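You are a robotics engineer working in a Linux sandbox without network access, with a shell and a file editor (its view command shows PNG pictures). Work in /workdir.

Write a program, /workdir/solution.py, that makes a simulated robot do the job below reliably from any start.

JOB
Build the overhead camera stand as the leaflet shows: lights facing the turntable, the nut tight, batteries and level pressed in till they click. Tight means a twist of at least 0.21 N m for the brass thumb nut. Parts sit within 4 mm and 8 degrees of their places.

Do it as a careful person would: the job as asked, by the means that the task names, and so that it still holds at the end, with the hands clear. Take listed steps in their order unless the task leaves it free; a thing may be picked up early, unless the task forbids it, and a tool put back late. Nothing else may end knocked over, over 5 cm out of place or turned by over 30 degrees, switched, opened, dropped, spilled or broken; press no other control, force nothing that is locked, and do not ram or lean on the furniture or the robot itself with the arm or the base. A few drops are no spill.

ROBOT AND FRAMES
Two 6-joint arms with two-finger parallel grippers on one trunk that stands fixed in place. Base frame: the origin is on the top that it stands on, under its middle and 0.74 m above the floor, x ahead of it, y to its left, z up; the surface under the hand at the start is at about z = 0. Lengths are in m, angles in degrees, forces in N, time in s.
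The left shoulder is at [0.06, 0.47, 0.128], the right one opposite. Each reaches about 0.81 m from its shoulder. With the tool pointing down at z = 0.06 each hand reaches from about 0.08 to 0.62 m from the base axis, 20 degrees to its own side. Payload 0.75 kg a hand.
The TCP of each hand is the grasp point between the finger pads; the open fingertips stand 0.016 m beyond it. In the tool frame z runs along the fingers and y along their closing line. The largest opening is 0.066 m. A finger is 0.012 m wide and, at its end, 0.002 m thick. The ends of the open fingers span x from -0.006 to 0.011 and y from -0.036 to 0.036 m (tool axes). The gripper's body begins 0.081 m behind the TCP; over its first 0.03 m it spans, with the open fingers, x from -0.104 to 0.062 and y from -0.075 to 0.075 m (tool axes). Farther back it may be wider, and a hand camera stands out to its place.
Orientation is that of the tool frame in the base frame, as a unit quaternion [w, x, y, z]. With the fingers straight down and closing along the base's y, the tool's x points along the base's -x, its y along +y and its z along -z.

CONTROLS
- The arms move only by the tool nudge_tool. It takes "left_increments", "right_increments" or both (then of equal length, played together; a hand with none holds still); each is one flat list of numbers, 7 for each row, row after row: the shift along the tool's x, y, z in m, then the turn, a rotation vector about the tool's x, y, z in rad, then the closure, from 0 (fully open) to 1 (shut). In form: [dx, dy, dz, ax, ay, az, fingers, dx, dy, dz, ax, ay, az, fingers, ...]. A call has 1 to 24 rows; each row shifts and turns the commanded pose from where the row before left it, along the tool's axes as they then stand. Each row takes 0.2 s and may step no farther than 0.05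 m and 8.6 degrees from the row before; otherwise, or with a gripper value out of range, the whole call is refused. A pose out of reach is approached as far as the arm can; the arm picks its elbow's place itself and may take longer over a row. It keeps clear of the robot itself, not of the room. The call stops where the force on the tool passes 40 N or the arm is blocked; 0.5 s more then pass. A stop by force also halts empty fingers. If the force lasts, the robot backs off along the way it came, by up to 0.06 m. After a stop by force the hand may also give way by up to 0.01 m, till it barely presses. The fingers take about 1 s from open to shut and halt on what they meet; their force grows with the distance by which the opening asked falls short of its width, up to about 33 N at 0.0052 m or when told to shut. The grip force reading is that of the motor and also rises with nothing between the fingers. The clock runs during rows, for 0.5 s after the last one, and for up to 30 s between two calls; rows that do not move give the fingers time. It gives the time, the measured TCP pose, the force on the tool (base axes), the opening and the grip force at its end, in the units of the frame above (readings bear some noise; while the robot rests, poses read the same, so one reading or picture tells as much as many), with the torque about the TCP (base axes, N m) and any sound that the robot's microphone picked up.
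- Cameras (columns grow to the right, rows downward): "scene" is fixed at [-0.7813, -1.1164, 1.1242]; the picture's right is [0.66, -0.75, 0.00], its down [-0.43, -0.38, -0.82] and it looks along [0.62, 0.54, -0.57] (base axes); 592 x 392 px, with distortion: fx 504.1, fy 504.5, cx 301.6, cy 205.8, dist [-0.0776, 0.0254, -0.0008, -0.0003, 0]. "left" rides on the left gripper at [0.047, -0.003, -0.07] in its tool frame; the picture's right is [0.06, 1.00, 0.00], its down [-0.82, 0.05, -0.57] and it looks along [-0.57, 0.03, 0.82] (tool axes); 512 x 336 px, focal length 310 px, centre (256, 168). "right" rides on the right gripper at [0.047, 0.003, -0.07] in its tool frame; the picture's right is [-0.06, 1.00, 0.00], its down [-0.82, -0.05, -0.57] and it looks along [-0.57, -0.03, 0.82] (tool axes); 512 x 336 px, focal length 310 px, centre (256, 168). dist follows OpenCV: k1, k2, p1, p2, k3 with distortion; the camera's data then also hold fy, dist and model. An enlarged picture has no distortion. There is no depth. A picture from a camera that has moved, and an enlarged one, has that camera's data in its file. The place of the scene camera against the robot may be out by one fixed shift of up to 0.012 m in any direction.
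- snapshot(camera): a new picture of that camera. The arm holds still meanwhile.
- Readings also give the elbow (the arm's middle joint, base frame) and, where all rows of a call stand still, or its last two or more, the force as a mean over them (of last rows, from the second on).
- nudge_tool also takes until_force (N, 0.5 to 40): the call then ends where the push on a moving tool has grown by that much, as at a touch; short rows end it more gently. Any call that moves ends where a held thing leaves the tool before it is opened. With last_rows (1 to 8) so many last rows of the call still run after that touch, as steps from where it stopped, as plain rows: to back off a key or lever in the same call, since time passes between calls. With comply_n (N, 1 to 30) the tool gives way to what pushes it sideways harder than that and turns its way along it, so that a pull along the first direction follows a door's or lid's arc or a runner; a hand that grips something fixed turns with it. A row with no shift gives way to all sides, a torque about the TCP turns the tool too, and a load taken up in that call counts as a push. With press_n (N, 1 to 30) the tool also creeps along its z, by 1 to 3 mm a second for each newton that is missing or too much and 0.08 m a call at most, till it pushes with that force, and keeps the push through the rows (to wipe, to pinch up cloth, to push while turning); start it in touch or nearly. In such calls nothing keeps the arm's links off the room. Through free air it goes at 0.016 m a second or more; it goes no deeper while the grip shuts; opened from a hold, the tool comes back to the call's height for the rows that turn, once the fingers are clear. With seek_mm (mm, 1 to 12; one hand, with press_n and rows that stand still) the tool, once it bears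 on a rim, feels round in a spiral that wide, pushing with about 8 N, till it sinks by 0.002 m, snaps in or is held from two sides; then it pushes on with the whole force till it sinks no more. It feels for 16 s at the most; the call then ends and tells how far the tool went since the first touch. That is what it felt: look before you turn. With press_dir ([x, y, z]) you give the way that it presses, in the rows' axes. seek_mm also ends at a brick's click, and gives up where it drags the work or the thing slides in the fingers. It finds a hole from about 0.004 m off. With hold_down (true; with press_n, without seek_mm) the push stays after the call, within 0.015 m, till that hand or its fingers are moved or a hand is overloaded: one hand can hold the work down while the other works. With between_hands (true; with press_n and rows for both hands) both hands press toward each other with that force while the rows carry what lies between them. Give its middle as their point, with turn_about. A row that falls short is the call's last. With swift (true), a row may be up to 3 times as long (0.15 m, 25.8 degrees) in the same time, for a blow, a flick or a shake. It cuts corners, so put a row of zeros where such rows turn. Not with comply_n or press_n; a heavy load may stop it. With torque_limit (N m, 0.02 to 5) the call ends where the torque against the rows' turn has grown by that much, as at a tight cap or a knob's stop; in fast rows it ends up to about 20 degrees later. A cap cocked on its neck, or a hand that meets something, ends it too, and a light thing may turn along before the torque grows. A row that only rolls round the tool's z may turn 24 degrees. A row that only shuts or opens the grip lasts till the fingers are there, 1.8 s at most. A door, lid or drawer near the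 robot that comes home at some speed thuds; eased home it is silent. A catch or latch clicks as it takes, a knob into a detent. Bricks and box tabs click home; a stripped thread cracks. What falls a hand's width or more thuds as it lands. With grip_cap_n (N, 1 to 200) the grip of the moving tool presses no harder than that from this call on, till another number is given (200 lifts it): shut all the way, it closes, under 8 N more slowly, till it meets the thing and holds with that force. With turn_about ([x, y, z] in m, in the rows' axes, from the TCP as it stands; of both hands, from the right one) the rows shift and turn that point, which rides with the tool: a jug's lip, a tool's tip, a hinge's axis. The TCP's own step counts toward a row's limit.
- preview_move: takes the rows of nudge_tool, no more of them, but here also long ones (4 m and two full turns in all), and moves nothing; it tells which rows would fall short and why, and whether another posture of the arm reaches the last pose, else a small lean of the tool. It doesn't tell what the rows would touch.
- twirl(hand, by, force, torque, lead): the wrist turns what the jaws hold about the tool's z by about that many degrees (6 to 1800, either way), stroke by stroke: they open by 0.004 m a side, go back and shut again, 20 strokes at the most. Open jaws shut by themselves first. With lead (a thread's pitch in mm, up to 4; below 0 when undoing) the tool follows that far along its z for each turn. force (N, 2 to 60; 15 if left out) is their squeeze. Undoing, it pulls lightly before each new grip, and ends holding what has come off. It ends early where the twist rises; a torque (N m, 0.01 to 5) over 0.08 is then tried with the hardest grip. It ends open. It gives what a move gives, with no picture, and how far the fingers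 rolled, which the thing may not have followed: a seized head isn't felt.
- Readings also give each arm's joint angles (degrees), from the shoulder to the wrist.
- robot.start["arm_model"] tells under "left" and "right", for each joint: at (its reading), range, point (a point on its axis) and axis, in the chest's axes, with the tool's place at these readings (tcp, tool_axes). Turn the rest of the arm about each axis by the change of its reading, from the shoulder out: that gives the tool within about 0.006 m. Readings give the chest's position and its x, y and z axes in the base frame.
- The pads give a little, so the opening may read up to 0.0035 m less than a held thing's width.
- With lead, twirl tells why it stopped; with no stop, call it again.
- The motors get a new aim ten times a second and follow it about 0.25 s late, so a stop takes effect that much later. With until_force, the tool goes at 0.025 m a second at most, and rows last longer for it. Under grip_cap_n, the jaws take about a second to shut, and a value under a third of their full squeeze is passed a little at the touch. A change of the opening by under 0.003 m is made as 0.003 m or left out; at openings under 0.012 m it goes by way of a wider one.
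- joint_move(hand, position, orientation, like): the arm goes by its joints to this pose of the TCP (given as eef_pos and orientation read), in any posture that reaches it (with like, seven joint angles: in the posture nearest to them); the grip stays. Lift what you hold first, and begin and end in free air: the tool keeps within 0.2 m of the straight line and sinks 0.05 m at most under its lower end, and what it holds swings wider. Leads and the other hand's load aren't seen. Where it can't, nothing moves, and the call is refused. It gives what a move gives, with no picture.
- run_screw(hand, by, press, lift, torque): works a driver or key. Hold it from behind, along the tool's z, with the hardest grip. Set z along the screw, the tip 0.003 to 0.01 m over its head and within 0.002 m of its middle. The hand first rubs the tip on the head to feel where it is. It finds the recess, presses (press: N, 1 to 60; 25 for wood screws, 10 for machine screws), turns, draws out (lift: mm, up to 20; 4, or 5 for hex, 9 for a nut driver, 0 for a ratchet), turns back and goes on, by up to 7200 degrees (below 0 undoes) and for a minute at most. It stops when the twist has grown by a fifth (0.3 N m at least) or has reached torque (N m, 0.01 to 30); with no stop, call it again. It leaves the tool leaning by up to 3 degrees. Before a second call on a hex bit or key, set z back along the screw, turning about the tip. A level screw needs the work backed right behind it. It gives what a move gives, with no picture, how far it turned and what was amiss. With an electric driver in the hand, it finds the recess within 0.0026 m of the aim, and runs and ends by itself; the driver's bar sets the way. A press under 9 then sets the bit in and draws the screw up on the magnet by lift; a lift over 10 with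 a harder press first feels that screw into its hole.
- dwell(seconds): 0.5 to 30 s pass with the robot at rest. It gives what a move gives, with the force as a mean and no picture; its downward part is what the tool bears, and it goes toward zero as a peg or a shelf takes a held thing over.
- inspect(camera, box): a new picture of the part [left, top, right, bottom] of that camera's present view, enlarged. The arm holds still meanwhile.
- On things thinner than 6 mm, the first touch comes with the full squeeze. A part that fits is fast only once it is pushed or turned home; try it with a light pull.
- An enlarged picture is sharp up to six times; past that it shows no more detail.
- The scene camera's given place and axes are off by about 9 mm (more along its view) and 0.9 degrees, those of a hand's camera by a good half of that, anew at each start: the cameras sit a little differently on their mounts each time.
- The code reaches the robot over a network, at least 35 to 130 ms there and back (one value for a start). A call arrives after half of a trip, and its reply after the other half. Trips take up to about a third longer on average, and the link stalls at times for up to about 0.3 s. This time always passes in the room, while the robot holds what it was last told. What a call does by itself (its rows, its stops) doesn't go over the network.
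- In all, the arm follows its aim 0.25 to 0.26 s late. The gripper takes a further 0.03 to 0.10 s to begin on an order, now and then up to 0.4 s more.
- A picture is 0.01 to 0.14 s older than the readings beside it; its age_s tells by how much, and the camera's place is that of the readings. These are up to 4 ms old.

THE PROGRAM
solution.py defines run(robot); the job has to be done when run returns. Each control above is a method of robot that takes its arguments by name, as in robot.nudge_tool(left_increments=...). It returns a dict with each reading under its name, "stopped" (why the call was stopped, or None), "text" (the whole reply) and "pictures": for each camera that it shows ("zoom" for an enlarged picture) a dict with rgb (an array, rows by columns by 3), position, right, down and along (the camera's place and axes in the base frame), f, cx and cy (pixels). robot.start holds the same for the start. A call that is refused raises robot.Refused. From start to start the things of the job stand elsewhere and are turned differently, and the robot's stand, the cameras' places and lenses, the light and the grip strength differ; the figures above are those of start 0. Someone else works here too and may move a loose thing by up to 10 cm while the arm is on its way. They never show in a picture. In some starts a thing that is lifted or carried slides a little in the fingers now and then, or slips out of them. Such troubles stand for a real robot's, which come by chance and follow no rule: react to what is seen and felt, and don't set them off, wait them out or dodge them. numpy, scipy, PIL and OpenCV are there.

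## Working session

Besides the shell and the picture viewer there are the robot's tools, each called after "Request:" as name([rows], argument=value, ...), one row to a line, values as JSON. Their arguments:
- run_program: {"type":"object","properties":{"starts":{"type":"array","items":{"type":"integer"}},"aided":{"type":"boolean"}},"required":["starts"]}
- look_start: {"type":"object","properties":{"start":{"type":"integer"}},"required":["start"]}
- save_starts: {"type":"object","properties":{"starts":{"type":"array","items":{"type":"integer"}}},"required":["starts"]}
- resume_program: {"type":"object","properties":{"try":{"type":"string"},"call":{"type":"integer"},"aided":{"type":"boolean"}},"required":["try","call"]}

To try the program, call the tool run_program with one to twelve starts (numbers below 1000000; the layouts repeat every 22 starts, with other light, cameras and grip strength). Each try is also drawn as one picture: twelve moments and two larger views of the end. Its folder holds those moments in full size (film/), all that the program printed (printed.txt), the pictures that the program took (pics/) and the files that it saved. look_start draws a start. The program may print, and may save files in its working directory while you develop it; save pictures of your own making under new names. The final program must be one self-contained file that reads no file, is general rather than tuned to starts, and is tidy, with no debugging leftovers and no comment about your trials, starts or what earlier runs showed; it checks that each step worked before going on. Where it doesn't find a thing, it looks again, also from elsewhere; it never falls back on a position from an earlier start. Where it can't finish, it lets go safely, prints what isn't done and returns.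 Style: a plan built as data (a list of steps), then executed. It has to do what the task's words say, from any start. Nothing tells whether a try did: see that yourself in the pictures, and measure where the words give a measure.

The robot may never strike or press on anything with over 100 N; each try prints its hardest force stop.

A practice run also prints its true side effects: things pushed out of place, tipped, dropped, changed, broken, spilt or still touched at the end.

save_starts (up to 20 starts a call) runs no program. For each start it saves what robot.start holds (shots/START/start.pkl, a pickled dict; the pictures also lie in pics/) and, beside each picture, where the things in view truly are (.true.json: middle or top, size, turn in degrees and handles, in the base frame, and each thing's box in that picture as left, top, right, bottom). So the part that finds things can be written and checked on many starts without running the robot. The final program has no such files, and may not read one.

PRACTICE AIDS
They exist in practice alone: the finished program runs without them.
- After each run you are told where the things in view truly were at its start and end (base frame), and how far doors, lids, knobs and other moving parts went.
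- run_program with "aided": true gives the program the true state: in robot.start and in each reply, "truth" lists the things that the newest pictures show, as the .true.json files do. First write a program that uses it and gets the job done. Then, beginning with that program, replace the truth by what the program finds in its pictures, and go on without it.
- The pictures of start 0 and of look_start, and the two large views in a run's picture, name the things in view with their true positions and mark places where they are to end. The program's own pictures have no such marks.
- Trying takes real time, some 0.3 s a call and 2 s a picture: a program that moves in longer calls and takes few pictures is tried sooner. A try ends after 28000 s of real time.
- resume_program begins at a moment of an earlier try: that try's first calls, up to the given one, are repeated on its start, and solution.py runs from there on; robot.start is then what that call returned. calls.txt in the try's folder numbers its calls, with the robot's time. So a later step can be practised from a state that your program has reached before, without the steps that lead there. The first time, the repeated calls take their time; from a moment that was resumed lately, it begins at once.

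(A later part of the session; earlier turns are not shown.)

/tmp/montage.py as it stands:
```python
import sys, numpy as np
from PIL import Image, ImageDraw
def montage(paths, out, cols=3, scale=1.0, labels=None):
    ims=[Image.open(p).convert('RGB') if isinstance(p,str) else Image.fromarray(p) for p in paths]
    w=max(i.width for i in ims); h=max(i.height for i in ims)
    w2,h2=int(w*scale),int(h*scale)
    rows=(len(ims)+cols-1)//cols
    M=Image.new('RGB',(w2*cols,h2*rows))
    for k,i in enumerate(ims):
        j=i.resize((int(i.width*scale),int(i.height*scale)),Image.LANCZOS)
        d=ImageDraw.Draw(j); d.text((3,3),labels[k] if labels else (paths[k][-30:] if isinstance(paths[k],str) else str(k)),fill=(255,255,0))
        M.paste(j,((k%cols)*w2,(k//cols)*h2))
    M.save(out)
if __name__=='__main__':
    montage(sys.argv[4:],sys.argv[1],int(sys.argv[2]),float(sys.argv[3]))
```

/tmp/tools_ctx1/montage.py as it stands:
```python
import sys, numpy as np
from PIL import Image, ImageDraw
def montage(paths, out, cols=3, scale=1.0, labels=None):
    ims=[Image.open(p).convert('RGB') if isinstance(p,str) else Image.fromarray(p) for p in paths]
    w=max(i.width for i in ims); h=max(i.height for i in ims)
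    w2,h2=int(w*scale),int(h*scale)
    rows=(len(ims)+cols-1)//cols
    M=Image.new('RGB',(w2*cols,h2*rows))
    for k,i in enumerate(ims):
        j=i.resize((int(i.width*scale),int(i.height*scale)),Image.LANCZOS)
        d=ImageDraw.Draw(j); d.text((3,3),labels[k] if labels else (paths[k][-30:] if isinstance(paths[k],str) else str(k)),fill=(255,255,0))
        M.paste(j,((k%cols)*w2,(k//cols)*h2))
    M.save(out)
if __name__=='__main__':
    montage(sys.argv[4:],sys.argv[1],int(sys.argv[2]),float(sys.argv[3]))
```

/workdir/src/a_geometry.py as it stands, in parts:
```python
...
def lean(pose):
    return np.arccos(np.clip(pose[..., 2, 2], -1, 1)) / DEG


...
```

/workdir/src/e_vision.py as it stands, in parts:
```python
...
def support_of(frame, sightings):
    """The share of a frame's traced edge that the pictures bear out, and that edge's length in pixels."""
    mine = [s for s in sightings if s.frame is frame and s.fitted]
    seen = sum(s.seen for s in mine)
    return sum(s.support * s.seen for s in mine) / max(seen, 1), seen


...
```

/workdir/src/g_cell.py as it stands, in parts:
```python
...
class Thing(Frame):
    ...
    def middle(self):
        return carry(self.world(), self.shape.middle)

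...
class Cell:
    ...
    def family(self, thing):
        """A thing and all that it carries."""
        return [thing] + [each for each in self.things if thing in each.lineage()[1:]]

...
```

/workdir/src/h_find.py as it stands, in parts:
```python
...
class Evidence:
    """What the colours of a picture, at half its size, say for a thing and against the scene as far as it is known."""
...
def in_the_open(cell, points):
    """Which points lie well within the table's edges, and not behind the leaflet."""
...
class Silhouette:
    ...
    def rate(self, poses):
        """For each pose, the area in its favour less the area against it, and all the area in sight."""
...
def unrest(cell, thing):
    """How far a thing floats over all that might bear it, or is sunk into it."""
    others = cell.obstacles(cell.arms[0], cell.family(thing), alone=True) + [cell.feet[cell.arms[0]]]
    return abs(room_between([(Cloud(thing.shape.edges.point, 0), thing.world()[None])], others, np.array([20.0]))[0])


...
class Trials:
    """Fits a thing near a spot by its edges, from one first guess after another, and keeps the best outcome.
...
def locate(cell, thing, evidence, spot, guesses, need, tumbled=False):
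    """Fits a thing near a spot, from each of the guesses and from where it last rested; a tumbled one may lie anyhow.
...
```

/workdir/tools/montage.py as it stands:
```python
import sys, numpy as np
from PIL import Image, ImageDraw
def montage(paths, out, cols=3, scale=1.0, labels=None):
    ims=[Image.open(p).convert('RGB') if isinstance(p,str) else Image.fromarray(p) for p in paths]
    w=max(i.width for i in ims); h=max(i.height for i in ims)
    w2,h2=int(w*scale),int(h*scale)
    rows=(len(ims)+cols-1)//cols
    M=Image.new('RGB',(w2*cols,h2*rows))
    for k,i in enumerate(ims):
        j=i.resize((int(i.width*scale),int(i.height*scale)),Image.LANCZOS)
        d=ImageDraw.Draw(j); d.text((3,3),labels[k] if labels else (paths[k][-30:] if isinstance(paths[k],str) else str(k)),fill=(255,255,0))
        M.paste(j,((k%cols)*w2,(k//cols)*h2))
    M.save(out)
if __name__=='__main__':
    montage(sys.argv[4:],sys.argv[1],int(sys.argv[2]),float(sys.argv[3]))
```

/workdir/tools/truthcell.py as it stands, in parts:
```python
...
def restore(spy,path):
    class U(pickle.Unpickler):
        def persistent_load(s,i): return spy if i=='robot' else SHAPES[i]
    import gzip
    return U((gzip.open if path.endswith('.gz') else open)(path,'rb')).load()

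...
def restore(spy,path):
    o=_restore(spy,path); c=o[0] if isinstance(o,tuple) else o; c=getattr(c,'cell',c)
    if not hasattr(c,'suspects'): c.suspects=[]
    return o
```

```bash
cd /workdir; export OMP_NUM_THREADS=1; grep -n -E "DEVDROP|locate|find|FOUND" runs/032_start70/log.txt | head -34 | cut -c1-150; python3 tools/montage.py pics/m.png 1 0.8 runs/032_start70/loc003.jpg runs/032_start70/loc004.jpg runs/032_start72/loc005.jpg
```

```text
2:  find bubble level [313. 181.  32.] call 67
4:   locate 1 bubble level [ 495. -195.   12.] True
6:   locate 2 bubble level [ 498. -196.    8.] True
7:  FOUND [ 498. -197.    8.] lean 0 true [ 1.7 -2.2 -0. ] tilt 0 yaw -41.0 call 79
20:  DEVDROP light post lift [163. 618.  89.] call 94
23:  find light post [162. 619.  90.] call 96
25:   locate 3 light post [164. 620.  46.] False
27:   locate 4 light post [180. 605.  42.] True
29:   locate 5 light post [165. 620.  46.] False
31:   locate 6 light post [ 85. 750.  12.] False
33:   locate 7 light post [ 20. 570.  12.] False
35:   locate 8 light post [365. 365.  12.] False
37:   locate 9 light post [-15. 175.  12.] False
38:   locate 10 light post [670. 825.  12.] False
40:   locate 11 light post [365. 420.  12.] False
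42:   locate 12 light post [210. 475.  12.] False
44:   locate 13 light post [ 55. 300.  22.] False
46:   locate 14 light post [ 65. -35.  12.] False
48:   locate 15 light post [ 15. 565.  12.] False
50:   locate 16 light post [100.  85.  12.] False
52:   locate 17 light post [-10. 175.  12.] False
54:   locate 18 light post [ 85. -40.  12.] False
56:   locate 19 light post [-10. 380.  12.] False
58:   locate 20 light post [375.  70.  23.] True
60:   locate 21 light post [340.  41.  -2.] False
62:   locate 22 light post [ 120. -275.   12.] False
64:   locate 23 light post [270. 815.  12.] False
66:   locate 24 light post [ 325. -195.   38.] False
68:   locate 25 light post [ 85. 305.  12.] False
81:  DEVDROP light post way [370. 535. 115.] call 272
84:  find light post [372. 535. 116.] call 274
87:   locate 26 light post [360. 565.  12.] True
89:   locate 27 light post [386. 556.   6.] True
90:  FOUND [384. 556.   6.] lean 90 true [ 6.7 -0.8  0. ] tilt 90 yaw -113.0 call 291
```

View /workdir/pics/m.png

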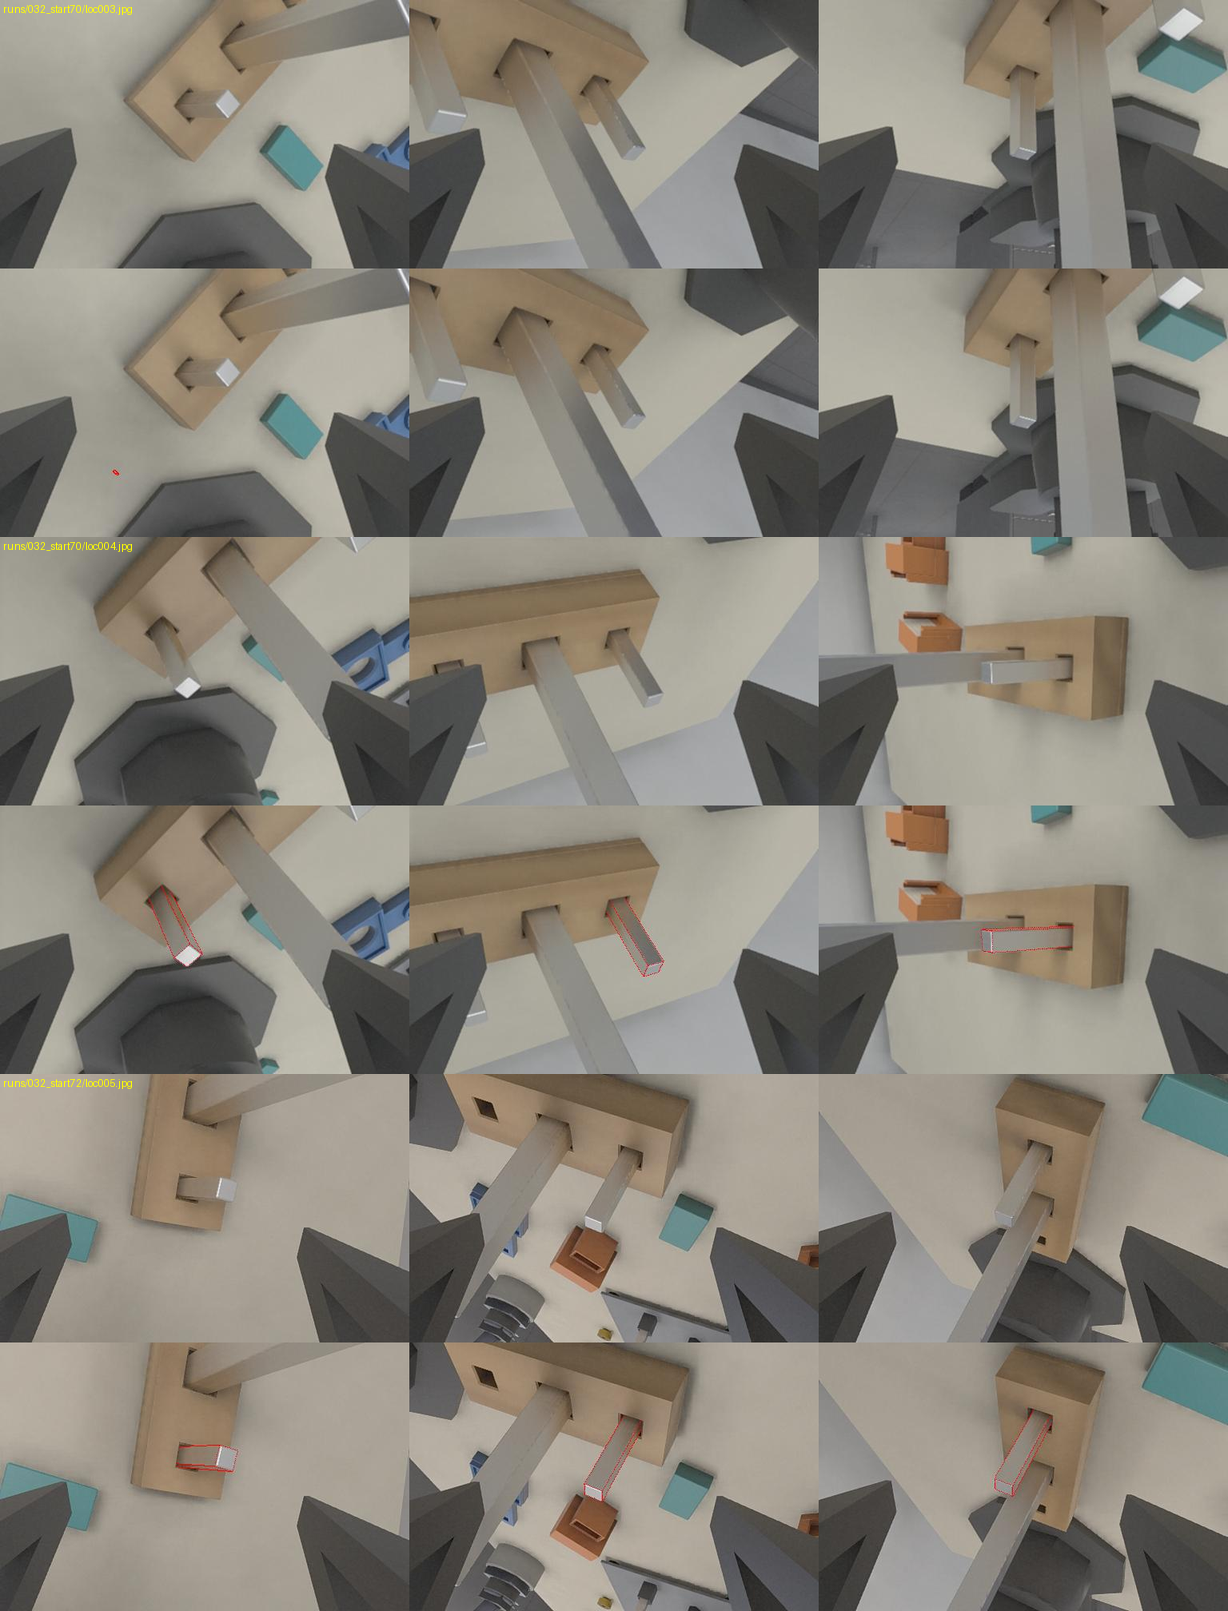

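```bash
cd /workdir; export OMP_NUM_THREADS=1; cat > /tmp/ld.py <<'E'
import sys,time,gzip; sys.path.insert(0,'/workdir/tools')
import core
from why import *
old=core.Trials.fit
def fit(self,pose,doubt,s):
    r=old(self,pose,doubt,s); th=self.thing
    if s is self.together or '-v' in sys.argv: print('   ','alone' if s is self.alone else 'tog','merit %.1f'%r[0],th.middle().round(),'lean %.0f'%lean(th.pose),np.round(core.support_of(th,s),2),'unrest %.1f'%core.unrest(self.cell,th),'col',np.round(self.silhouette.rate(r[1][None]),0).ravel(),core.in_the_open(self.cell,th.middle()))
    return r
core.Trials.fit=fit
for a in sys.argv[1:]:
    if a[0]=='-': continue
    k,n=a.split('/'); run=glob.glob('/workdir/runs/%s_start%s'%tuple(k.split(':') if ':' in k else ('032',k)))[0]
    cell,th,pics,spot,rests,T=restore(None,run+'/loc%03d.pkl.gz'%int(n))
    tr=[(np.array(t['centre'])*1000).round().tolist()+[t['tilt']] for TT in T[-1:] for t in TT if t['name']==th.name]
    print(a,th.name,spot.round(),'truth',tr,'table',cell.table)
    print('  ->',core.locate(cell,th,[core.Evidence(cell,p,cell.family(th)) for p in pics],spot,rests,0.52,True))
E
python3 /tmp/ld.py 70/3 70/5 72/6 72/7 75/3 75/4 73/7 69/19 75/23 70/44
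```

```text
70/3 light post [164. 620.  46.] truth [[171.0, 620.0, 46.0, 0], [280.0, 618.0, 46.0, 0]] table (np.float64(-75.0), np.float64(725.0), np.float64(-525.0), np.float64(875.0))
    tog merit -inf [164. 620.  46.] lean 0 [  0.88 799.26] unrest 0.1 col [-621. 2306.] True
  -> False
70/5 light post [165. 620.  46.] truth [[171.0, 620.0, 46.0, 0], [280.0, 618.0, 46.0, 0]] table (np.float64(-75.0), np.float64(725.0), np.float64(-525.0), np.float64(875.0))
    tog merit -inf [165. 620.  46.] lean 1 [  0.9  858.71] unrest 0.2 col [  -8. 2224.] True
  -> False
72/6 light post [308. 424.  45.] truth [[284.0, 106.0, 51.0, 0], [315.0, 423.0, 46.0, 0]] table (np.float64(-75.0), np.float64(725.0), np.float64(-715.0), np.float64(685.0))
    tog merit -inf [308. 424.  46.] lean 0 [  0.91 848.52] unrest 0.1 col [ -55. 2258.] True
  -> False
72/7 light post [385. 290.  12.] truth [[284.0, 106.0, 51.0, 0], [315.0, 423.0, 46.0, 0]] table (np.float64(-75.0), np.float64(725.0), np.float64(-715.0), np.float64(685.0))
    tog merit 109.4 [471. 351.  29.] lean 89 [  0.93 306.01] unrest 4.4 col [232. 831.] True
    tog merit 111.4 [471. 351.  29.] lean 91 [  0.93 310.42] unrest 4.3 col [233. 831.] True
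    tog merit 4.6 [478. 338.  13.] lean 68 [  0.75 158.38] unrest 9.3 col [290. 409.] True
  -> True
75/3 white bounce card [ 289. -432.   48.] truth [[286.0, -440.0, 49.0, 69]] table (np.float64(-75.0), np.float64(725.0), np.float64(-715.0), np.float64(685.0))
    tog merit 0.0 [ 290. -435.    2.] lean 90 [0. 0.] unrest 4.0 col [427. 478.] True
    tog merit -375.7 [ 284. -450.    8.] lean 84 [  0.58 644.4 ] unrest 24.1 col [ 384. 2002.] True
    tog merit -inf [ 287. -441.   41.] lean 10 [  0.43 886.48] unrest 4.6 col [-446. 4906.] True
  -> False
75/4 white bounce card [ 285. -440.   38.] truth [[286.0, -440.0, 49.0, 69]] table (np.float64(-75.0), np.float64(725.0), np.float64(-715.0), np.float64(685.0))
    tog merit -112.9 [ 298. -434.   28.] lean 77 [  0.52 746.41] unrest 7.4 col [2006. 4154.] True
    tog merit -236.2 [ 304. -434.   35.] lean 95 [  0.41 866.61] unrest 7.8 col [ 834. 5379.] True
    tog merit -216.9 [ 298. -435.   39.] lean 119 [  0.44 882.83] unrest 7.9 col [1670. 4705.] True
  -> False
73/7 camera column [260. 476.  99.] truth [[256.0, 476.0, 100.0, 0]] table (np.float64(-75.0), np.float64(725.0), np.float64(-675.0), np.float64(735.0))
    tog merit -416.7 [260. 598.  47.] lean 2 [  0.71 362.41] unrest 47.1 col [1807. 3602.] True
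    tog merit -361.0 [260. 598.  27.] lean 174 [  0.73 297.93] unrest 50.0 col [1877. 3297.] True
    tog merit -inf [259. 476.  99.] lean 0 [  0.93 845.31] unrest 0.5 col [-137. 6935.] True
  -> False
69/19 bubble level [ 541. -304.    8.] truth [[511.0, -427.0, 8.0, 180]] table (np.float64(-65.0), np.float64(735.0), np.float64(-745.0), np.float64(635.0))
    tog merit -inf [ 541. -295.   11.] lean 23 [  0.12 934.42] unrest 0.2 col [-1278.  1341.] True
  -> False
75/23 bubble level [ 418. -386.    8.] truth [[363.0, -215.0, 9.0, 91]] table (np.float64(-75.0), np.float64(725.0), np.float64(-715.0), np.float64(685.0))
    tog merit -inf [ 418. -386.    9.] lean 2 [  0.04 986.57] unrest 1.0 col [-1304.  1419.] True
  -> False
70/44 daylight diffuser [ 264. -229.   38.] truth [[278.0, -89.0, 2.0, 90], [311.0, -223.0, 38.0, 0]] table (np.float64(-75.0), np.float64(725.0), np.float64(-525.0), np.float64(875.0))
    tog merit -inf [ 263. -228.   31.] lean 8 [  0.32 795.32] unrest 2.8 col [-2173.  2512.] True
  -> False
```

```bash
cd /workdir; export OMP_NUM_THREADS=1; python3 tools/montage.py pics/m.png 1 0.7 runs/032_start72/loc029.jpg runs/032_start75/loc003.jpg runs/032_start75/loc012.jpg; python3 /tmp/ld.py 72/28 72/29 75/12; cat tools/locbench.py
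```

```text
72/28 light post [530.  85.  12.] truth [[284.0, 106.0, 51.0, 0], [315.0, 423.0, 46.0, 0]] table (np.float64(-75.0), np.float64(725.0), np.float64(-715.0), np.float64(685.0))
    tog merit 201.7 [532.  67.   6.] lean 91 [  0.81 688.64] unrest 1.3 col [ 690. 3238.] True
    tog merit 179.3 [532.  46.   6.] lean 90 [  0.79 655.19] unrest 1.7 col [ 727. 2984.] True
    tog merit 29.8 [531. 108.  11.] lean 90 [   0.55 1036.97] unrest 1.3 col [ 681. 3247.] True
  -> True
72/29 light post [532.  67.   6.] truth [[284.0, 106.0, 51.0, 0], [315.0, 423.0, 46.0, 0]] table (np.float64(-75.0), np.float64(725.0), np.float64(-715.0), np.float64(685.0))
    tog merit 180.9 [531.  91.   7.] lean 90 [  0.83 588.32] unrest 1.3 col [ 545. 2877.] True
    tog merit 178.6 [533.  39.   5.] lean 90 [  0.84 557.75] unrest 1.6 col [ 429. 2375.] True
    tog merit 220.9 [531.  71.   6.] lean 90 [  0.88 613.67] unrest 1.2 col [ 495. 2848.] True
  -> True
75/12 white bounce card [ 290. -439.   48.] truth [[286.0, -440.0, 49.0, 69]] table (np.float64(-75.0), np.float64(725.0), np.float64(-715.0), np.float64(685.0))
    tog merit 521.5 [ 290. -439.   48.] lean 111 [   0.94 1227.51] unrest 1.0 col [2631. 6244.] True
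    tog merit -163.5 [ 299. -431.   33.] lean 106 [  0.49 924.47] unrest 7.3 col [1749. 4855.] True
    tog merit -307.8 [ 289. -437.   34.] lean 4 [  0.4  848.71] unrest 10.5 col [1524. 4047.] True
  -> True
"""locbench.py index | pos|neg [PART/PARTS] [name filter]: offline check of locate on saved cases"""
import sys,time; sys.path.insert(0,'/workdir/tools')
import core
from truthcell import *
def case(path):
    cell,th,pics,spot,rests,truths=restore(None,path); T=merge(truths[::-1]); C=np.array([t['centre'] for t in T]).reshape(-1,3)*1000
    known=[(t,np.array(u['centre'])*1000-t.middle()) for t in cell.things if t is not th and t.kind not in(BASE,LEAFLET) for u in T if u['name']==t.name and np.linalg.norm(np.array(u['centre'])*1000-t.middle())<16]
    off=np.median([d for _,d in known],0)*[1,1,0] if known else np.zeros(3)
    mine=[(np.array(u['centre'])*1000-off,u['tilt']) for u in T if u['name']==th.name and not any(t.kind is th.kind and t is not th and np.linalg.norm(np.array(u['centre'])*1000-off-t.middle())<8 for t in cell.things)]
    true=min(mine,key=lambda m:np.linalg.norm(m[0]-spot)) if mine else None
    return cell,th,pics,spot,true,len(known)
if __name__=='__main__':
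  if sys.argv[1]=='index':
    pos,neg=[],[]
    for path in sorted(glob.glob('runs/*/loc*.pkl.gz')):
        try: cell,th,pics,spot,true,n=case(path)
        except Exception as e: print(path,repr(e)[:80]); continue
        (pos if true and np.linalg.norm((true[0]-spot)[:2])<th.shape.reach+25 else neg).append((path,th.name))
    json.dump({'pos':pos,'neg':neg},open('/tmp/locidx.json','w')); print(len(pos),len(neg),Counter(n for _,n in pos))
  else:
    L=json.load(open('/tmp/locidx.json'))[sys.argv[1]]; a,b=map(int,sys.argv[2].split('/')); good=0
    if sys.argv[3:]: L=[l for l in L if any(f in l[0]+l[1] for f in sys.argv[3:])]
    L=L[a::b]; T0=time.time(); _so=core.support_of
    for path,_ in L:
        cell,th,pics,spot,true,n=case(path); kind=th.kind; outs=[]
        def so(f,S):
            r=_so(f,S)
            if f is th: outs.append((*r,np.linalg.norm(f.middle()-true[0]) if true else 0,lean(f.world())))
            return r
        core.support_of=so
        t=time.time(); th.lie_at(NOWHERE); cell.suspects=[]; align(cell,pics,spot,150+th.shape.reach); ev=[Evidence(cell,p,cell.family(th)) for p in pics]
        ok=core.bench_locate(cell,th,ev,spot) if hasattr(core,'bench_locate') else locate(cell,th,ev,spot,all_round(distinct(kind,[kind.resting(r) for r in FACES_DOWN],lean_between),90),0.62,True)
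        e=np.linalg.norm(th.middle()-true[0]) if true else 999; l=lean(th.world())
        dl=min(abs(l-true[1]),abs(180-l-true[1]) if lean(kind.twins).max()>90 else 999) if true else 999
        right=ok and e<(7 if n else 14) and dl<12; verdict='right' if right else 'WRONG' if ok else 'MISS' if sys.argv[1]=='pos' else 'none'; good+=verdict in('right','none')
        print(verdict,path[5:-7],th.name.split()[-1],'e%.0f %.0f/%s'%(min(e,999),l,true and true[1]),'%.0fs'%(time.time()-t),[s.name.split()[-1] for s in cell.suspects],' '.join('%.2f/%d:%.0f,%.0f'%o for o in sorted(outs,key=lambda o:-(o[0]-.5)*o[1])[:3]),flush=True)
    print('TOTAL',good,'of',len(L),'%.0fs'%(time.time()-T0))
```

View /workdir/pics/m.png

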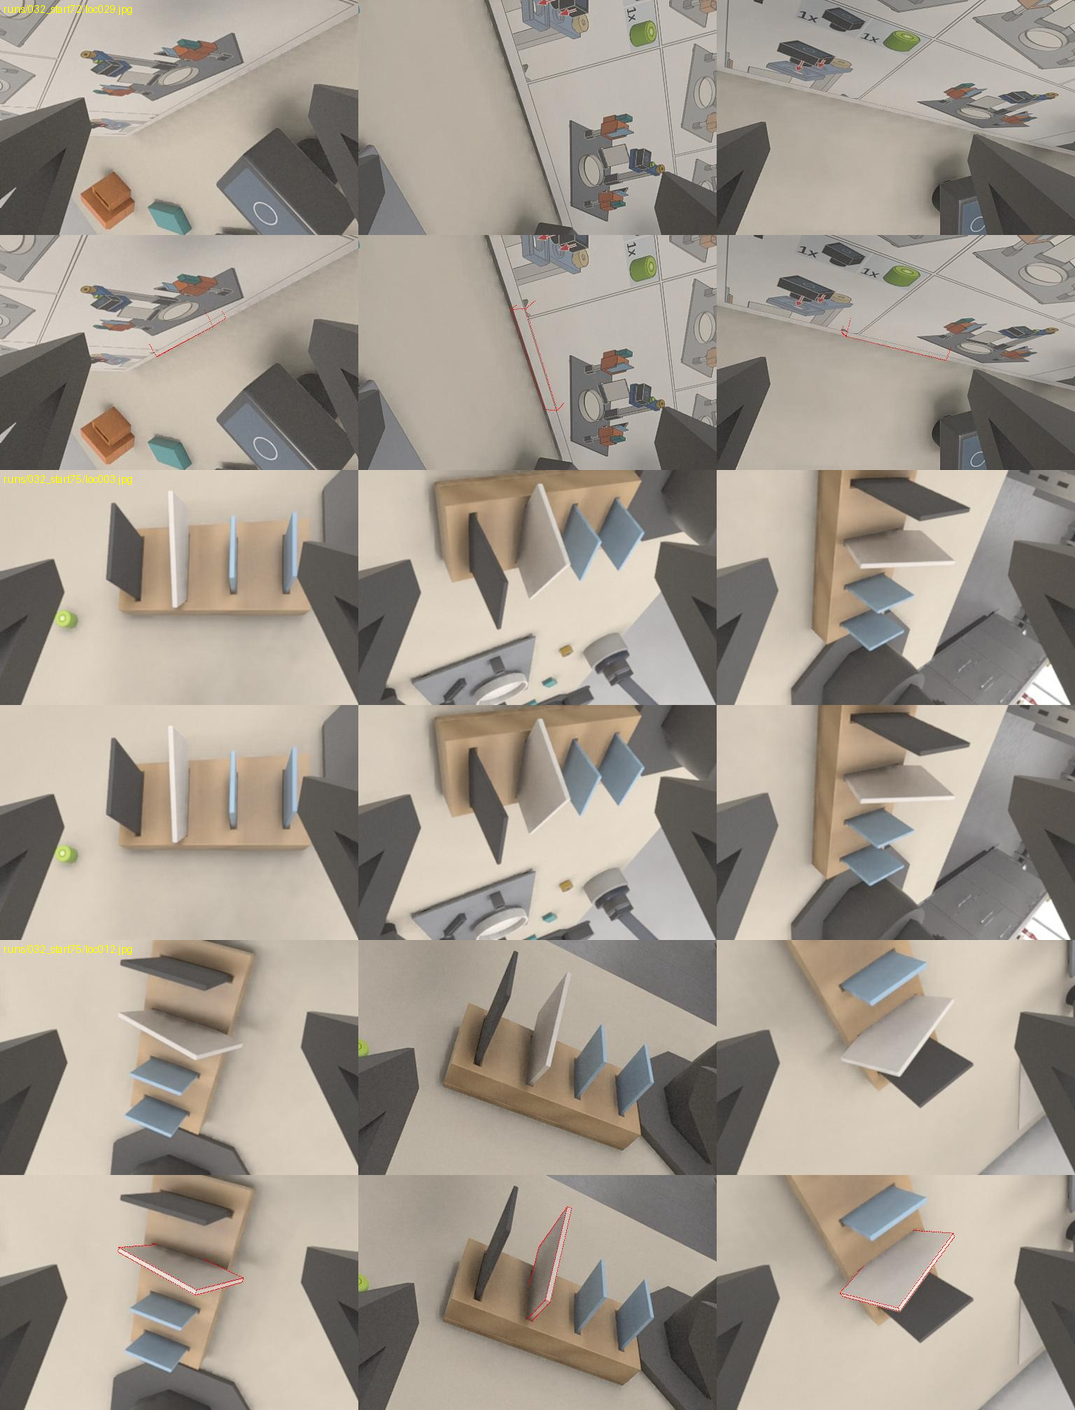

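```bash
cd /workdir; sed -n 4,110p runs/032_start74/log.txt | grep -v "      run" | cut -c1-230 | head -90
```

```text
## left post real 333 cpu 60 mem 230
  take light post left to seat tilt 16 pad [-1.  0. 64.] call 68
   see 1 3.0s block 0.94/524 d[0.5, 0.4, -0.0, 0.1, 0.0, -0.2] post 0.96/198 d[-0.9, -0.0, 0.1, -0.5, 1.1, -0.2] eyes [[-0.2, 0.2, -0.8, 0.0, -0.0, 0.0]]
   settle left 4 calls miss [ 0.18 -0.31  0.39] ang 0.31 bias [-0.16 -0.63 -1.03  0.11  0.38 -0.31] fric [0.17 0.66 0.45 0.19 0.09 0.4 ]
   see 2 1.8s block 0.95/369 d[-0.1, 0.1, 0.0, 0.0, -0.0, -0.0] post 0.83/190 d[-0.4, -0.2, -0.0, 0.7, -0.5, 1.0] eyes [[-0.0, 0.1, 0.3, -0.0, -0.0, -0.0]]
  took gap 10.9
  DEVDROP light post way [395. 402. 125.] call 81
   ! 82 nudge_tool None left joints allow a turn about the tool's z of: [190.0, -150.0]|heard: thud
  TROUBLE dev drop < work carry_out put_in enter travel
== checkpoint mend_83 call 83 t 190.0
  find light post [396. 400. 126.] call 83
   see 3 5.5s base 0.77/875 d[-0.1, -0.2, 0.0, 0.0, -0.0, -0.0] leaflet 1.00/31 d[-1.7, -0.1, -0.5, 0.2, 0.3, -0.6] block 0.97/595 d[-0.7, -0.1, 0.2, 0.1, 0.1, 0.9] column 0.90/82 d[0.0, -0.0, -0.0, 0.0, 0.2, 0.2] arm 0.92/526 d[0
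   locate 1 light post [385. 345.  12.] True
   see 4 12.8s base 0.82/1145 d[0.8, -0.0, 0.1, -0.0, 0.0, -0.0] leaflet 0.99/157 d[0.3, -0.3, 0.0, -0.0, -0.0, 0.5] block 0.99/69 d[0.5, -1.4, -0.2, -0.1, -0.1, -0.8] light 0.89/2355 d[0.2, 0.1, -0.1, -0.0, 0.1, -0.0] light 0.90/
   locate 2 light post [392. 328.   6.] True
  FOUND [392. 327.   6.] lean 90 true [ 3.7 -2.3  0.5] tilt 90 yaw 15.0 call 101
== checkpoint left_post_101 call 101 t 225.7
## left post real 478 cpu 85 mem 315
  take light post left to table tilt 5 pad [ 0.  2. 62.] call 101
   see 5 0.7s post 0.99/266 d[0.1, -1.0, 0.5, 0.2, -0.4, 0.3] eyes [[0.3, -0.1, -2.0, 0.0, 0.0, -0.0]]
   settle left 2 calls miss [-0.52 -0.48 -0.3 ] ang 0.41 bias [ 0.06 -0.65 -1.09  0.07  0.37  0.09] fric [0.16 0.66 0.45 0.16 0.09 0.42]
   see 6 0.5s post 0.93/367 d[-0.1, -1.0, 1.1, -0.5, 0.2, 0.6] eyes [[0.7, -0.1, -1.1, 0.0, 0.1, 0.0]]
  took gap 10.9
   see 7 0.4s post 0.92/373 d[-2.0, -0.3, 2.2, -0.1, 1.6, -0.1] eyes [[-0.0, 0.0, 0.0, 0.0, 0.0, 0.0]]
   settle left 4 calls miss [-0.05  1.06 -1.44] ang 0.13 bias [-0.38 -0.67 -0.99 -0.    0.23 -0.1 ] fric [0.22 0.61 0.48 0.13 0.11 0.36]
   see 8 0.4s post 0.89/257 d[-0.1, 0.5, -1.5, 0.9, -0.0, -0.0] eyes [[-0.8, -0.1, -3.7, -0.0, -0.0, 0.0]]
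  take light post left to seat tilt 30 pad [ 2.  0. 63.] call 127
   see 9 0.3s post 0.89/323 d[-0.1, 0.7, -1.7, 0.2, -0.0, -0.0] eyes [[1.2, 0.3, -4.2, -0.0, 0.1, 0.0]]
   settle left 2 calls miss [ 1.43 -0.04  0.94] ang 0.17 bias [-0.19 -0.59 -1.1   0.21  0.36  0.05] fric [0.22 0.61 0.48 0.13 0.11 0.48]
   see 10 0.5s post 0.97/324 d[-0.1, -0.5, -0.7, -0.0, -0.0, -0.0] eyes [[2.6, -0.3, -5.4, -0.0, 0.1, -0.0]]
   ! 136 nudge_tool stopped in row 10 (left hand): the force on the tool changed by as much as was asked; the commanded pose now lies on the row's line, as far along as the tool got left joints allow a turn about the tool's z of: 
  TROUBLE the left arm was stopped (stopped in row 10 (left hand): the force on the tool changed by as much as was asked; the commanded pose now lies on the row's line, as far along as the tool got) < work carry_out put_in bring t
== checkpoint mend_136 call 136 t 302.1
== checkpoint left_post_137 call 137 t 304.7
## left post real 588 cpu 99 mem 315
  take light post left to seat tilt 30 pad [ 2.  0. 63.] call 137
   see 11 0.3s post 0.87/457 d[0.0, 0.8, -1.2, -0.0, -0.0, -0.0] eyes [[0.4, -0.5, -0.9, 0.1, 0.1, -0.0]]
   settle left 6 calls miss [0.15 0.29 0.45] ang 0.35 bias [ 0.19 -0.99 -0.46  0.26  0.06  0.13] fric [0.23 0.75 0.46 0.16 0.09 0.54]
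   see 12 0.4s post 0.93/336 d[0.1, -0.3, -1.1, -0.0, -0.2, 0.0] eyes [[0.2, 0.2, -1.1, -0.0, 0.4, 0.0]]
  took gap 10.9
   settle left 2 calls miss [-0.81 -0.45 -1.34] ang 0.35 bias [ 0.09 -0.81 -0.43 -0.31  0.03  0.02] fric [0.26 0.75 0.5  0.16 0.1  0.54]
   see 13 3.6s post 0.89/1001 d[0.5, -1.6, 3.9, 1.3, -0.3, -0.4] base 0.49/3636 d[0.6, 1.0, -0.0, 0.0, -0.0, -0.3] eyes [[0.2, 0.4, 0.3, -0.1, -0.1, 0.0], [-1.8, 2.5, -1.0, -0.4, 0.3, 0.3], [-0.5, -3.5, 1.7, 1.2, -0.4, -0.0]]
   see 14 4.5s post 0.88/1028 d[0.4, 0.5, -1.1, -0.5, -0.2, 0.4] base 0.49/3640 d[-0.1, 0.0, 0.0, -0.0, -0.0, -0.1] eyes [[0.0, -0.1, 0.6, -0.1, -0.2, 0.1], [-0.1, 2.6, -0.5, -0.4, 0.0, 0.2], [-0.6, -3.8, 1.3, 1.2, -0.3, 0.1]]
   look call 161 off [-4.9 -3.3 32.3  0.5  0.7  1.3] F [-0.4, -1.1, 1.7] gap 10.9
   settle left 2 calls miss [-0.14 -0.49  0.07] ang 0.37 bias [ 0.07 -0.78 -0.36 -0.36  0.01  0.05] fric [0.26 0.7  0.45 0.13 0.1  0.33]
   see 15 6.1s post 0.86/1125 d[-0.4, -0.2, 0.9, 0.6, 0.2, 0.5] base 0.26/3037 d[-1.3, -1.1, -0.0, -0.0, -0.0, -0.1] eyes [[0.3, -2.7, 1.9, -0.2, -0.4, -0.2], [-1.1, -0.0, 2.4, 0.2, 0.2, -0.1], [0.4, 1.4, 0.5, 0.5, -0.2, 0.0]]
   see 16 6.3s post 0.88/1111 d[0.1, -0.1, -0.0, -0.2, -0.1, -0.5] base 0.27/3045 d[-0.3, 0.1, 0.0, 0.0, -0.0, 0.2] eyes [[0.4, -1.2, 1.0, -0.1, -0.3, 0.1], [0.7, 0.7, 1.4, 0.1, -0.1, 0.1], [0.2, 1.1, 0.6, 0.5, -0.3, -0.1]]
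  TROUBLE the stand base is not where it was < work carry_out put_in enter line_up look confirm
== checkpoint mend_167 call 167 t 355.2
  retrace stand base
   see 17 3.0s base 0.41/2268 d[0.9, 2.1, 0.0, -0.0, 0.0, 0.3] eyes [[-0.3, 3.5, 4.0, -0.5, 0.6, 0.0], [2.6, -0.8, 2.1, -0.2, -0.0, 0.2]]
   see 18 3.4s base 0.42/2265 d[-0.1, 0.1, 0.0, -0.0, -0.0, -0.2] eyes [[-0.3, 3.6, 3.9, -0.5, 0.6, -0.1], [3.0, -1.2, 2.2, -0.4, -0.1, 0.0]]
  find stand base [301.  83.  32.] call 179
   see 19 10.5s leaflet 0.84/294 d[3.5, 2.1, 0.5, -0.3, 0.0, 0.4] turntable 0.90/155 d[0.2, 0.4, -0.0, -0.0, -0.0, -0.0] arm 0.82/419 d[5.2, 0.4, 0.5, -0.1, 0.1, 3.5] light 0.91/151 d[0.5, -0.9, -0.1, 0.0, -0.0, -0.2] light 0.95/2
   see 20 11.6s leaflet 0.91/797 d[-1.0, -0.2, 1.8, -0.9, -0.3, -0.3] rack 0.96/478 d[1.8, -0.9, -0.0, 0.1, 0.0, -0.1] turntable 0.81/225 d[2.8, -0.2, 0.2, 0.0, 0.1, 0.0] arm 0.95/179 d[3.2, 1.4, 0.1, -0.1, -0.1, -1.4] light 0.90/
  FOUND [305.  41.  31.] lean 0 true [ 1.7 -0.1  0.3] tilt 0 yaw -89.0 call 192
  find light post [230. 189.  51.] call 192
   see 21 6.0s base 0.80/2738 d[-0.5, 0.7, 0.2, -0.1, 0.0, 0.0] arm 0.95/798 d[3.4, -0.0, -0.3, 0.4, -0.1, 2.0] nut 0.84/728 d[0.2, -0.6, 0.1, 0.1, -0.0, -1.4] eyes [[-0.6, -0.9, 0.8, 0.0, -0.1, -0.2], [0.2, 2.6, -0.1, -0.3, -0.3,
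   locate 3 light post [230. 189.  51.] True
   see 22 4.1s base 0.77/2479 d[0.5, -0.7, 0.1, 0.1, 0.1, -0.1] arm 0.94/771 d[-0.0, 0.9, 0.2, 0.0, -0.0, 0.4] light 0.98/215 d[-1.1, 0.6, 0.1, -0.0, 0.0, 0.3] light 0.87/354 d[2.2, 0.8, 0.2, 0.1, 0.0, 1.4] battery 0.93/223 d[2.6,
   locate 4 light post [270. 231.   6.] True
  FOUND [268. 238.   5.] lean 90 true [ 2.6 -0.3  0.9] tilt 90 yaw 7.0 call 204
== checkpoint left_post_204 call 204 t 449.0
## left post real 868 cpu 159 mem 337
  take light post left to table tilt 5 pad [-0. -2. 62.] call 204
   see 23 0.8s post 0.94/273 d[-0.6, 1.8, 0.8, -0.6, 0.3, 0.0] base 0.72/1072 d[-0.3, -0.3, -0.2, 0.1, 0.1, -0.1] eyes [[0.3, -0.2, 0.0, -0.0, 0.4, -0.0]]
   settle left 2 calls miss [ 0.81 -0.3  -0.37] ang 0.26 bias [ 0.02 -0.9  -0.53 -0.06  0.08 -0.06] fric [0.22 0.7  0.45 0.22 0.1  0.45]
   see 24 1.5s post 0.94/366 d[0.7, 0.3, 0.9, -0.6, -0.4, 0.9] base 0.75/643 d[-0.5, 0.5, -0.1, 0.1, -0.0, 0.4] eyes [[0.1, -0.1, 0.1, 0.1, 0.1, 0.1]]
  took gap 10.9
   see 25 0.4s post 0.93/356 d[-3.4, -0.2, 1.7, 0.0, 2.0, 0.1] eyes [[0.0, 0.0, 0.0, 0.0, 0.0, 0.0]]
   settle left 2 calls miss [-0.27 -0.42  0.16] ang 0.24 bias [-0.24 -1.02 -0.44  0.13 -0.01 -0.26] fric [0.2  0.7  0.44 0.22 0.1  0.45]
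   see 26 0.8s post 0.83/253 d[-0.1, -0.6, -1.4, -0.2, -0.0, 0.0] eyes [[-0.8, -0.2, -3.2, 0.0, -0.0, -0.0]]
  take light post left to seat tilt 30 pad [ 2.  0. 39.] call 225
   see 27 0.8s post 0.92/462 d[-0.1, 0.5, -1.9, 0.2, -0.0, -0.0] eyes [[1.3, 0.3, -4.8, -0.0, 0.1, 0.0]]
   settle left 4 calls miss [ 0.24 -0.42  0.64] ang 0.22 bias [ 0.1  -1.   -0.53  0.16  0.15 -0.12] fric [0.3  0.66 0.53 0.21 0.15 0.35]
   see 28 0.3s post 0.94/466 d[-0.1, -0.5, 1.5, -0.0, 0.0, -0.0] eyes [[4.0, -0.3, -5.1, -0.0, 0.1, -0.0]]
   ! 236 nudge_tool stopped in row 11 (left hand): the force on the tool changed by as much as was asked; the commanded pose now lies on the row's line, as far along as the tool got left joints allow a turn about the tool's z of: 
  TROUBLE the left arm was stopped (stopped in row 11 (left hand): the force on the tool changed by as much as was asked; the commanded pose now lies on the row's line, as far along as the tool got) < work carry_out put_in bring t
== checkpoint mend_236 call 236 t 520.7
== checkpoint left_post_237 call 237 t 523.2
## left post real 966 cpu 176 mem 337
  take light post left to seat tilt 30 pad [ 2.  0. 63.] call 237
   see 29 0.3s post 0.84/355 d[-0.1, 0.1, -0.8, -0.0, 0.0, -0.0] eyes [[1.5, 0.1, -3.7, -0.0, 0.2, -0.0]]
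   settle left 2 calls miss [-0.15  0.79 -0.33] ang 0.29 bias [ 0.08 -0.93 -0.6   0.21  0.32  0.18] fric [0.3  0.66 0.53 0.15 0.15 0.34]
```

```bash
cd /workdir; export OMP_NUM_THREADS=1; python3 tools/montage.py pics/m.png 3 0.9 runs/032_start74/see008.jpg runs/032_start74/see010.jpg runs/032_start74/see028.jpg; grep -n "run \[" runs/032_start74/log.txt | sed -n 8,16p; python3 - <<'E'
import re,glob,numpy as np
# eye corrections along z in single-picture sees, per first-named thing
from collections import defaultdict
D=defaultdict(list)
for f in glob.glob('/workdir/runs/03[12]_start*/log.txt'):
    for l in open(f):
        if l.startswith('   see') and l.count('], [')==0:
            names=re.findall(r'(\w+) \d\.\d\d/\d+',l); e=eval(l.split('eyes')[1])
            if len(names)==1 and e: D[names[0]].append(e[0][:3])
for k,v in D.items(): v=np.array(v); print(k,len(v),v.mean(0).round(1),v.std(0).round(1),v[:,2].min(),v[:,2].max())
E
```

```text
35:      run [-0.   1.1 -1.4]
37:      run [ 0.3  0.8 -0. ]
41:      run [ 1.4 -0.   0.9]
51:      run [ 1.3 -1.7 -0.2]
52:      run [1.6 0.6 0.4]
53:      run [0.2 0.3 0.4]
56:      run [-0.9  0.3  1.5]
58:      run [-0.6 -0.8 -1.3]
63:      run [-0.2 -0.2  0.1]
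light 70 [ 0.   0.1 -0.3] [0.4 0.3 0.9] -2.3 2.0
diffuser 18 [ 0.   0.1 -0.6] [0.6 0.4 0.9] -2.0 1.1
battery 82 [ 0.1  0.1 -0.7] [0.6 0.4 1.2] -4.3 1.6
turntable 34 [-0.1 -0.   0.6] [0.2 0.3 1.3] -1.2 4.1
card 33 [ 0.1 -0.1 -0.5] [0.8 0.5 1.2] -3.0 2.5
post 30 [ 0.5  0.1 -1.4] [1.2 0.4 2.2] -5.5 2.5
arm 18 [ 0.  -0.  -0.7] [0.2 0.6 1.5] -3.9 1.0
nut 22 [-0.1  0.  -0. ] [0.7 0.4 0.8] -1.5 2.1
camera 14 [-0.   0.  -0.6] [0.6 0.2 0.9] -3.0 0.8
level 16 [-0.  -0.5  0.3] [1.  1.4 1.7] -3.3 3.3
column 11 [0.  0.  0.2] [1.3 0.4 1.6] -1.8 4.4
```

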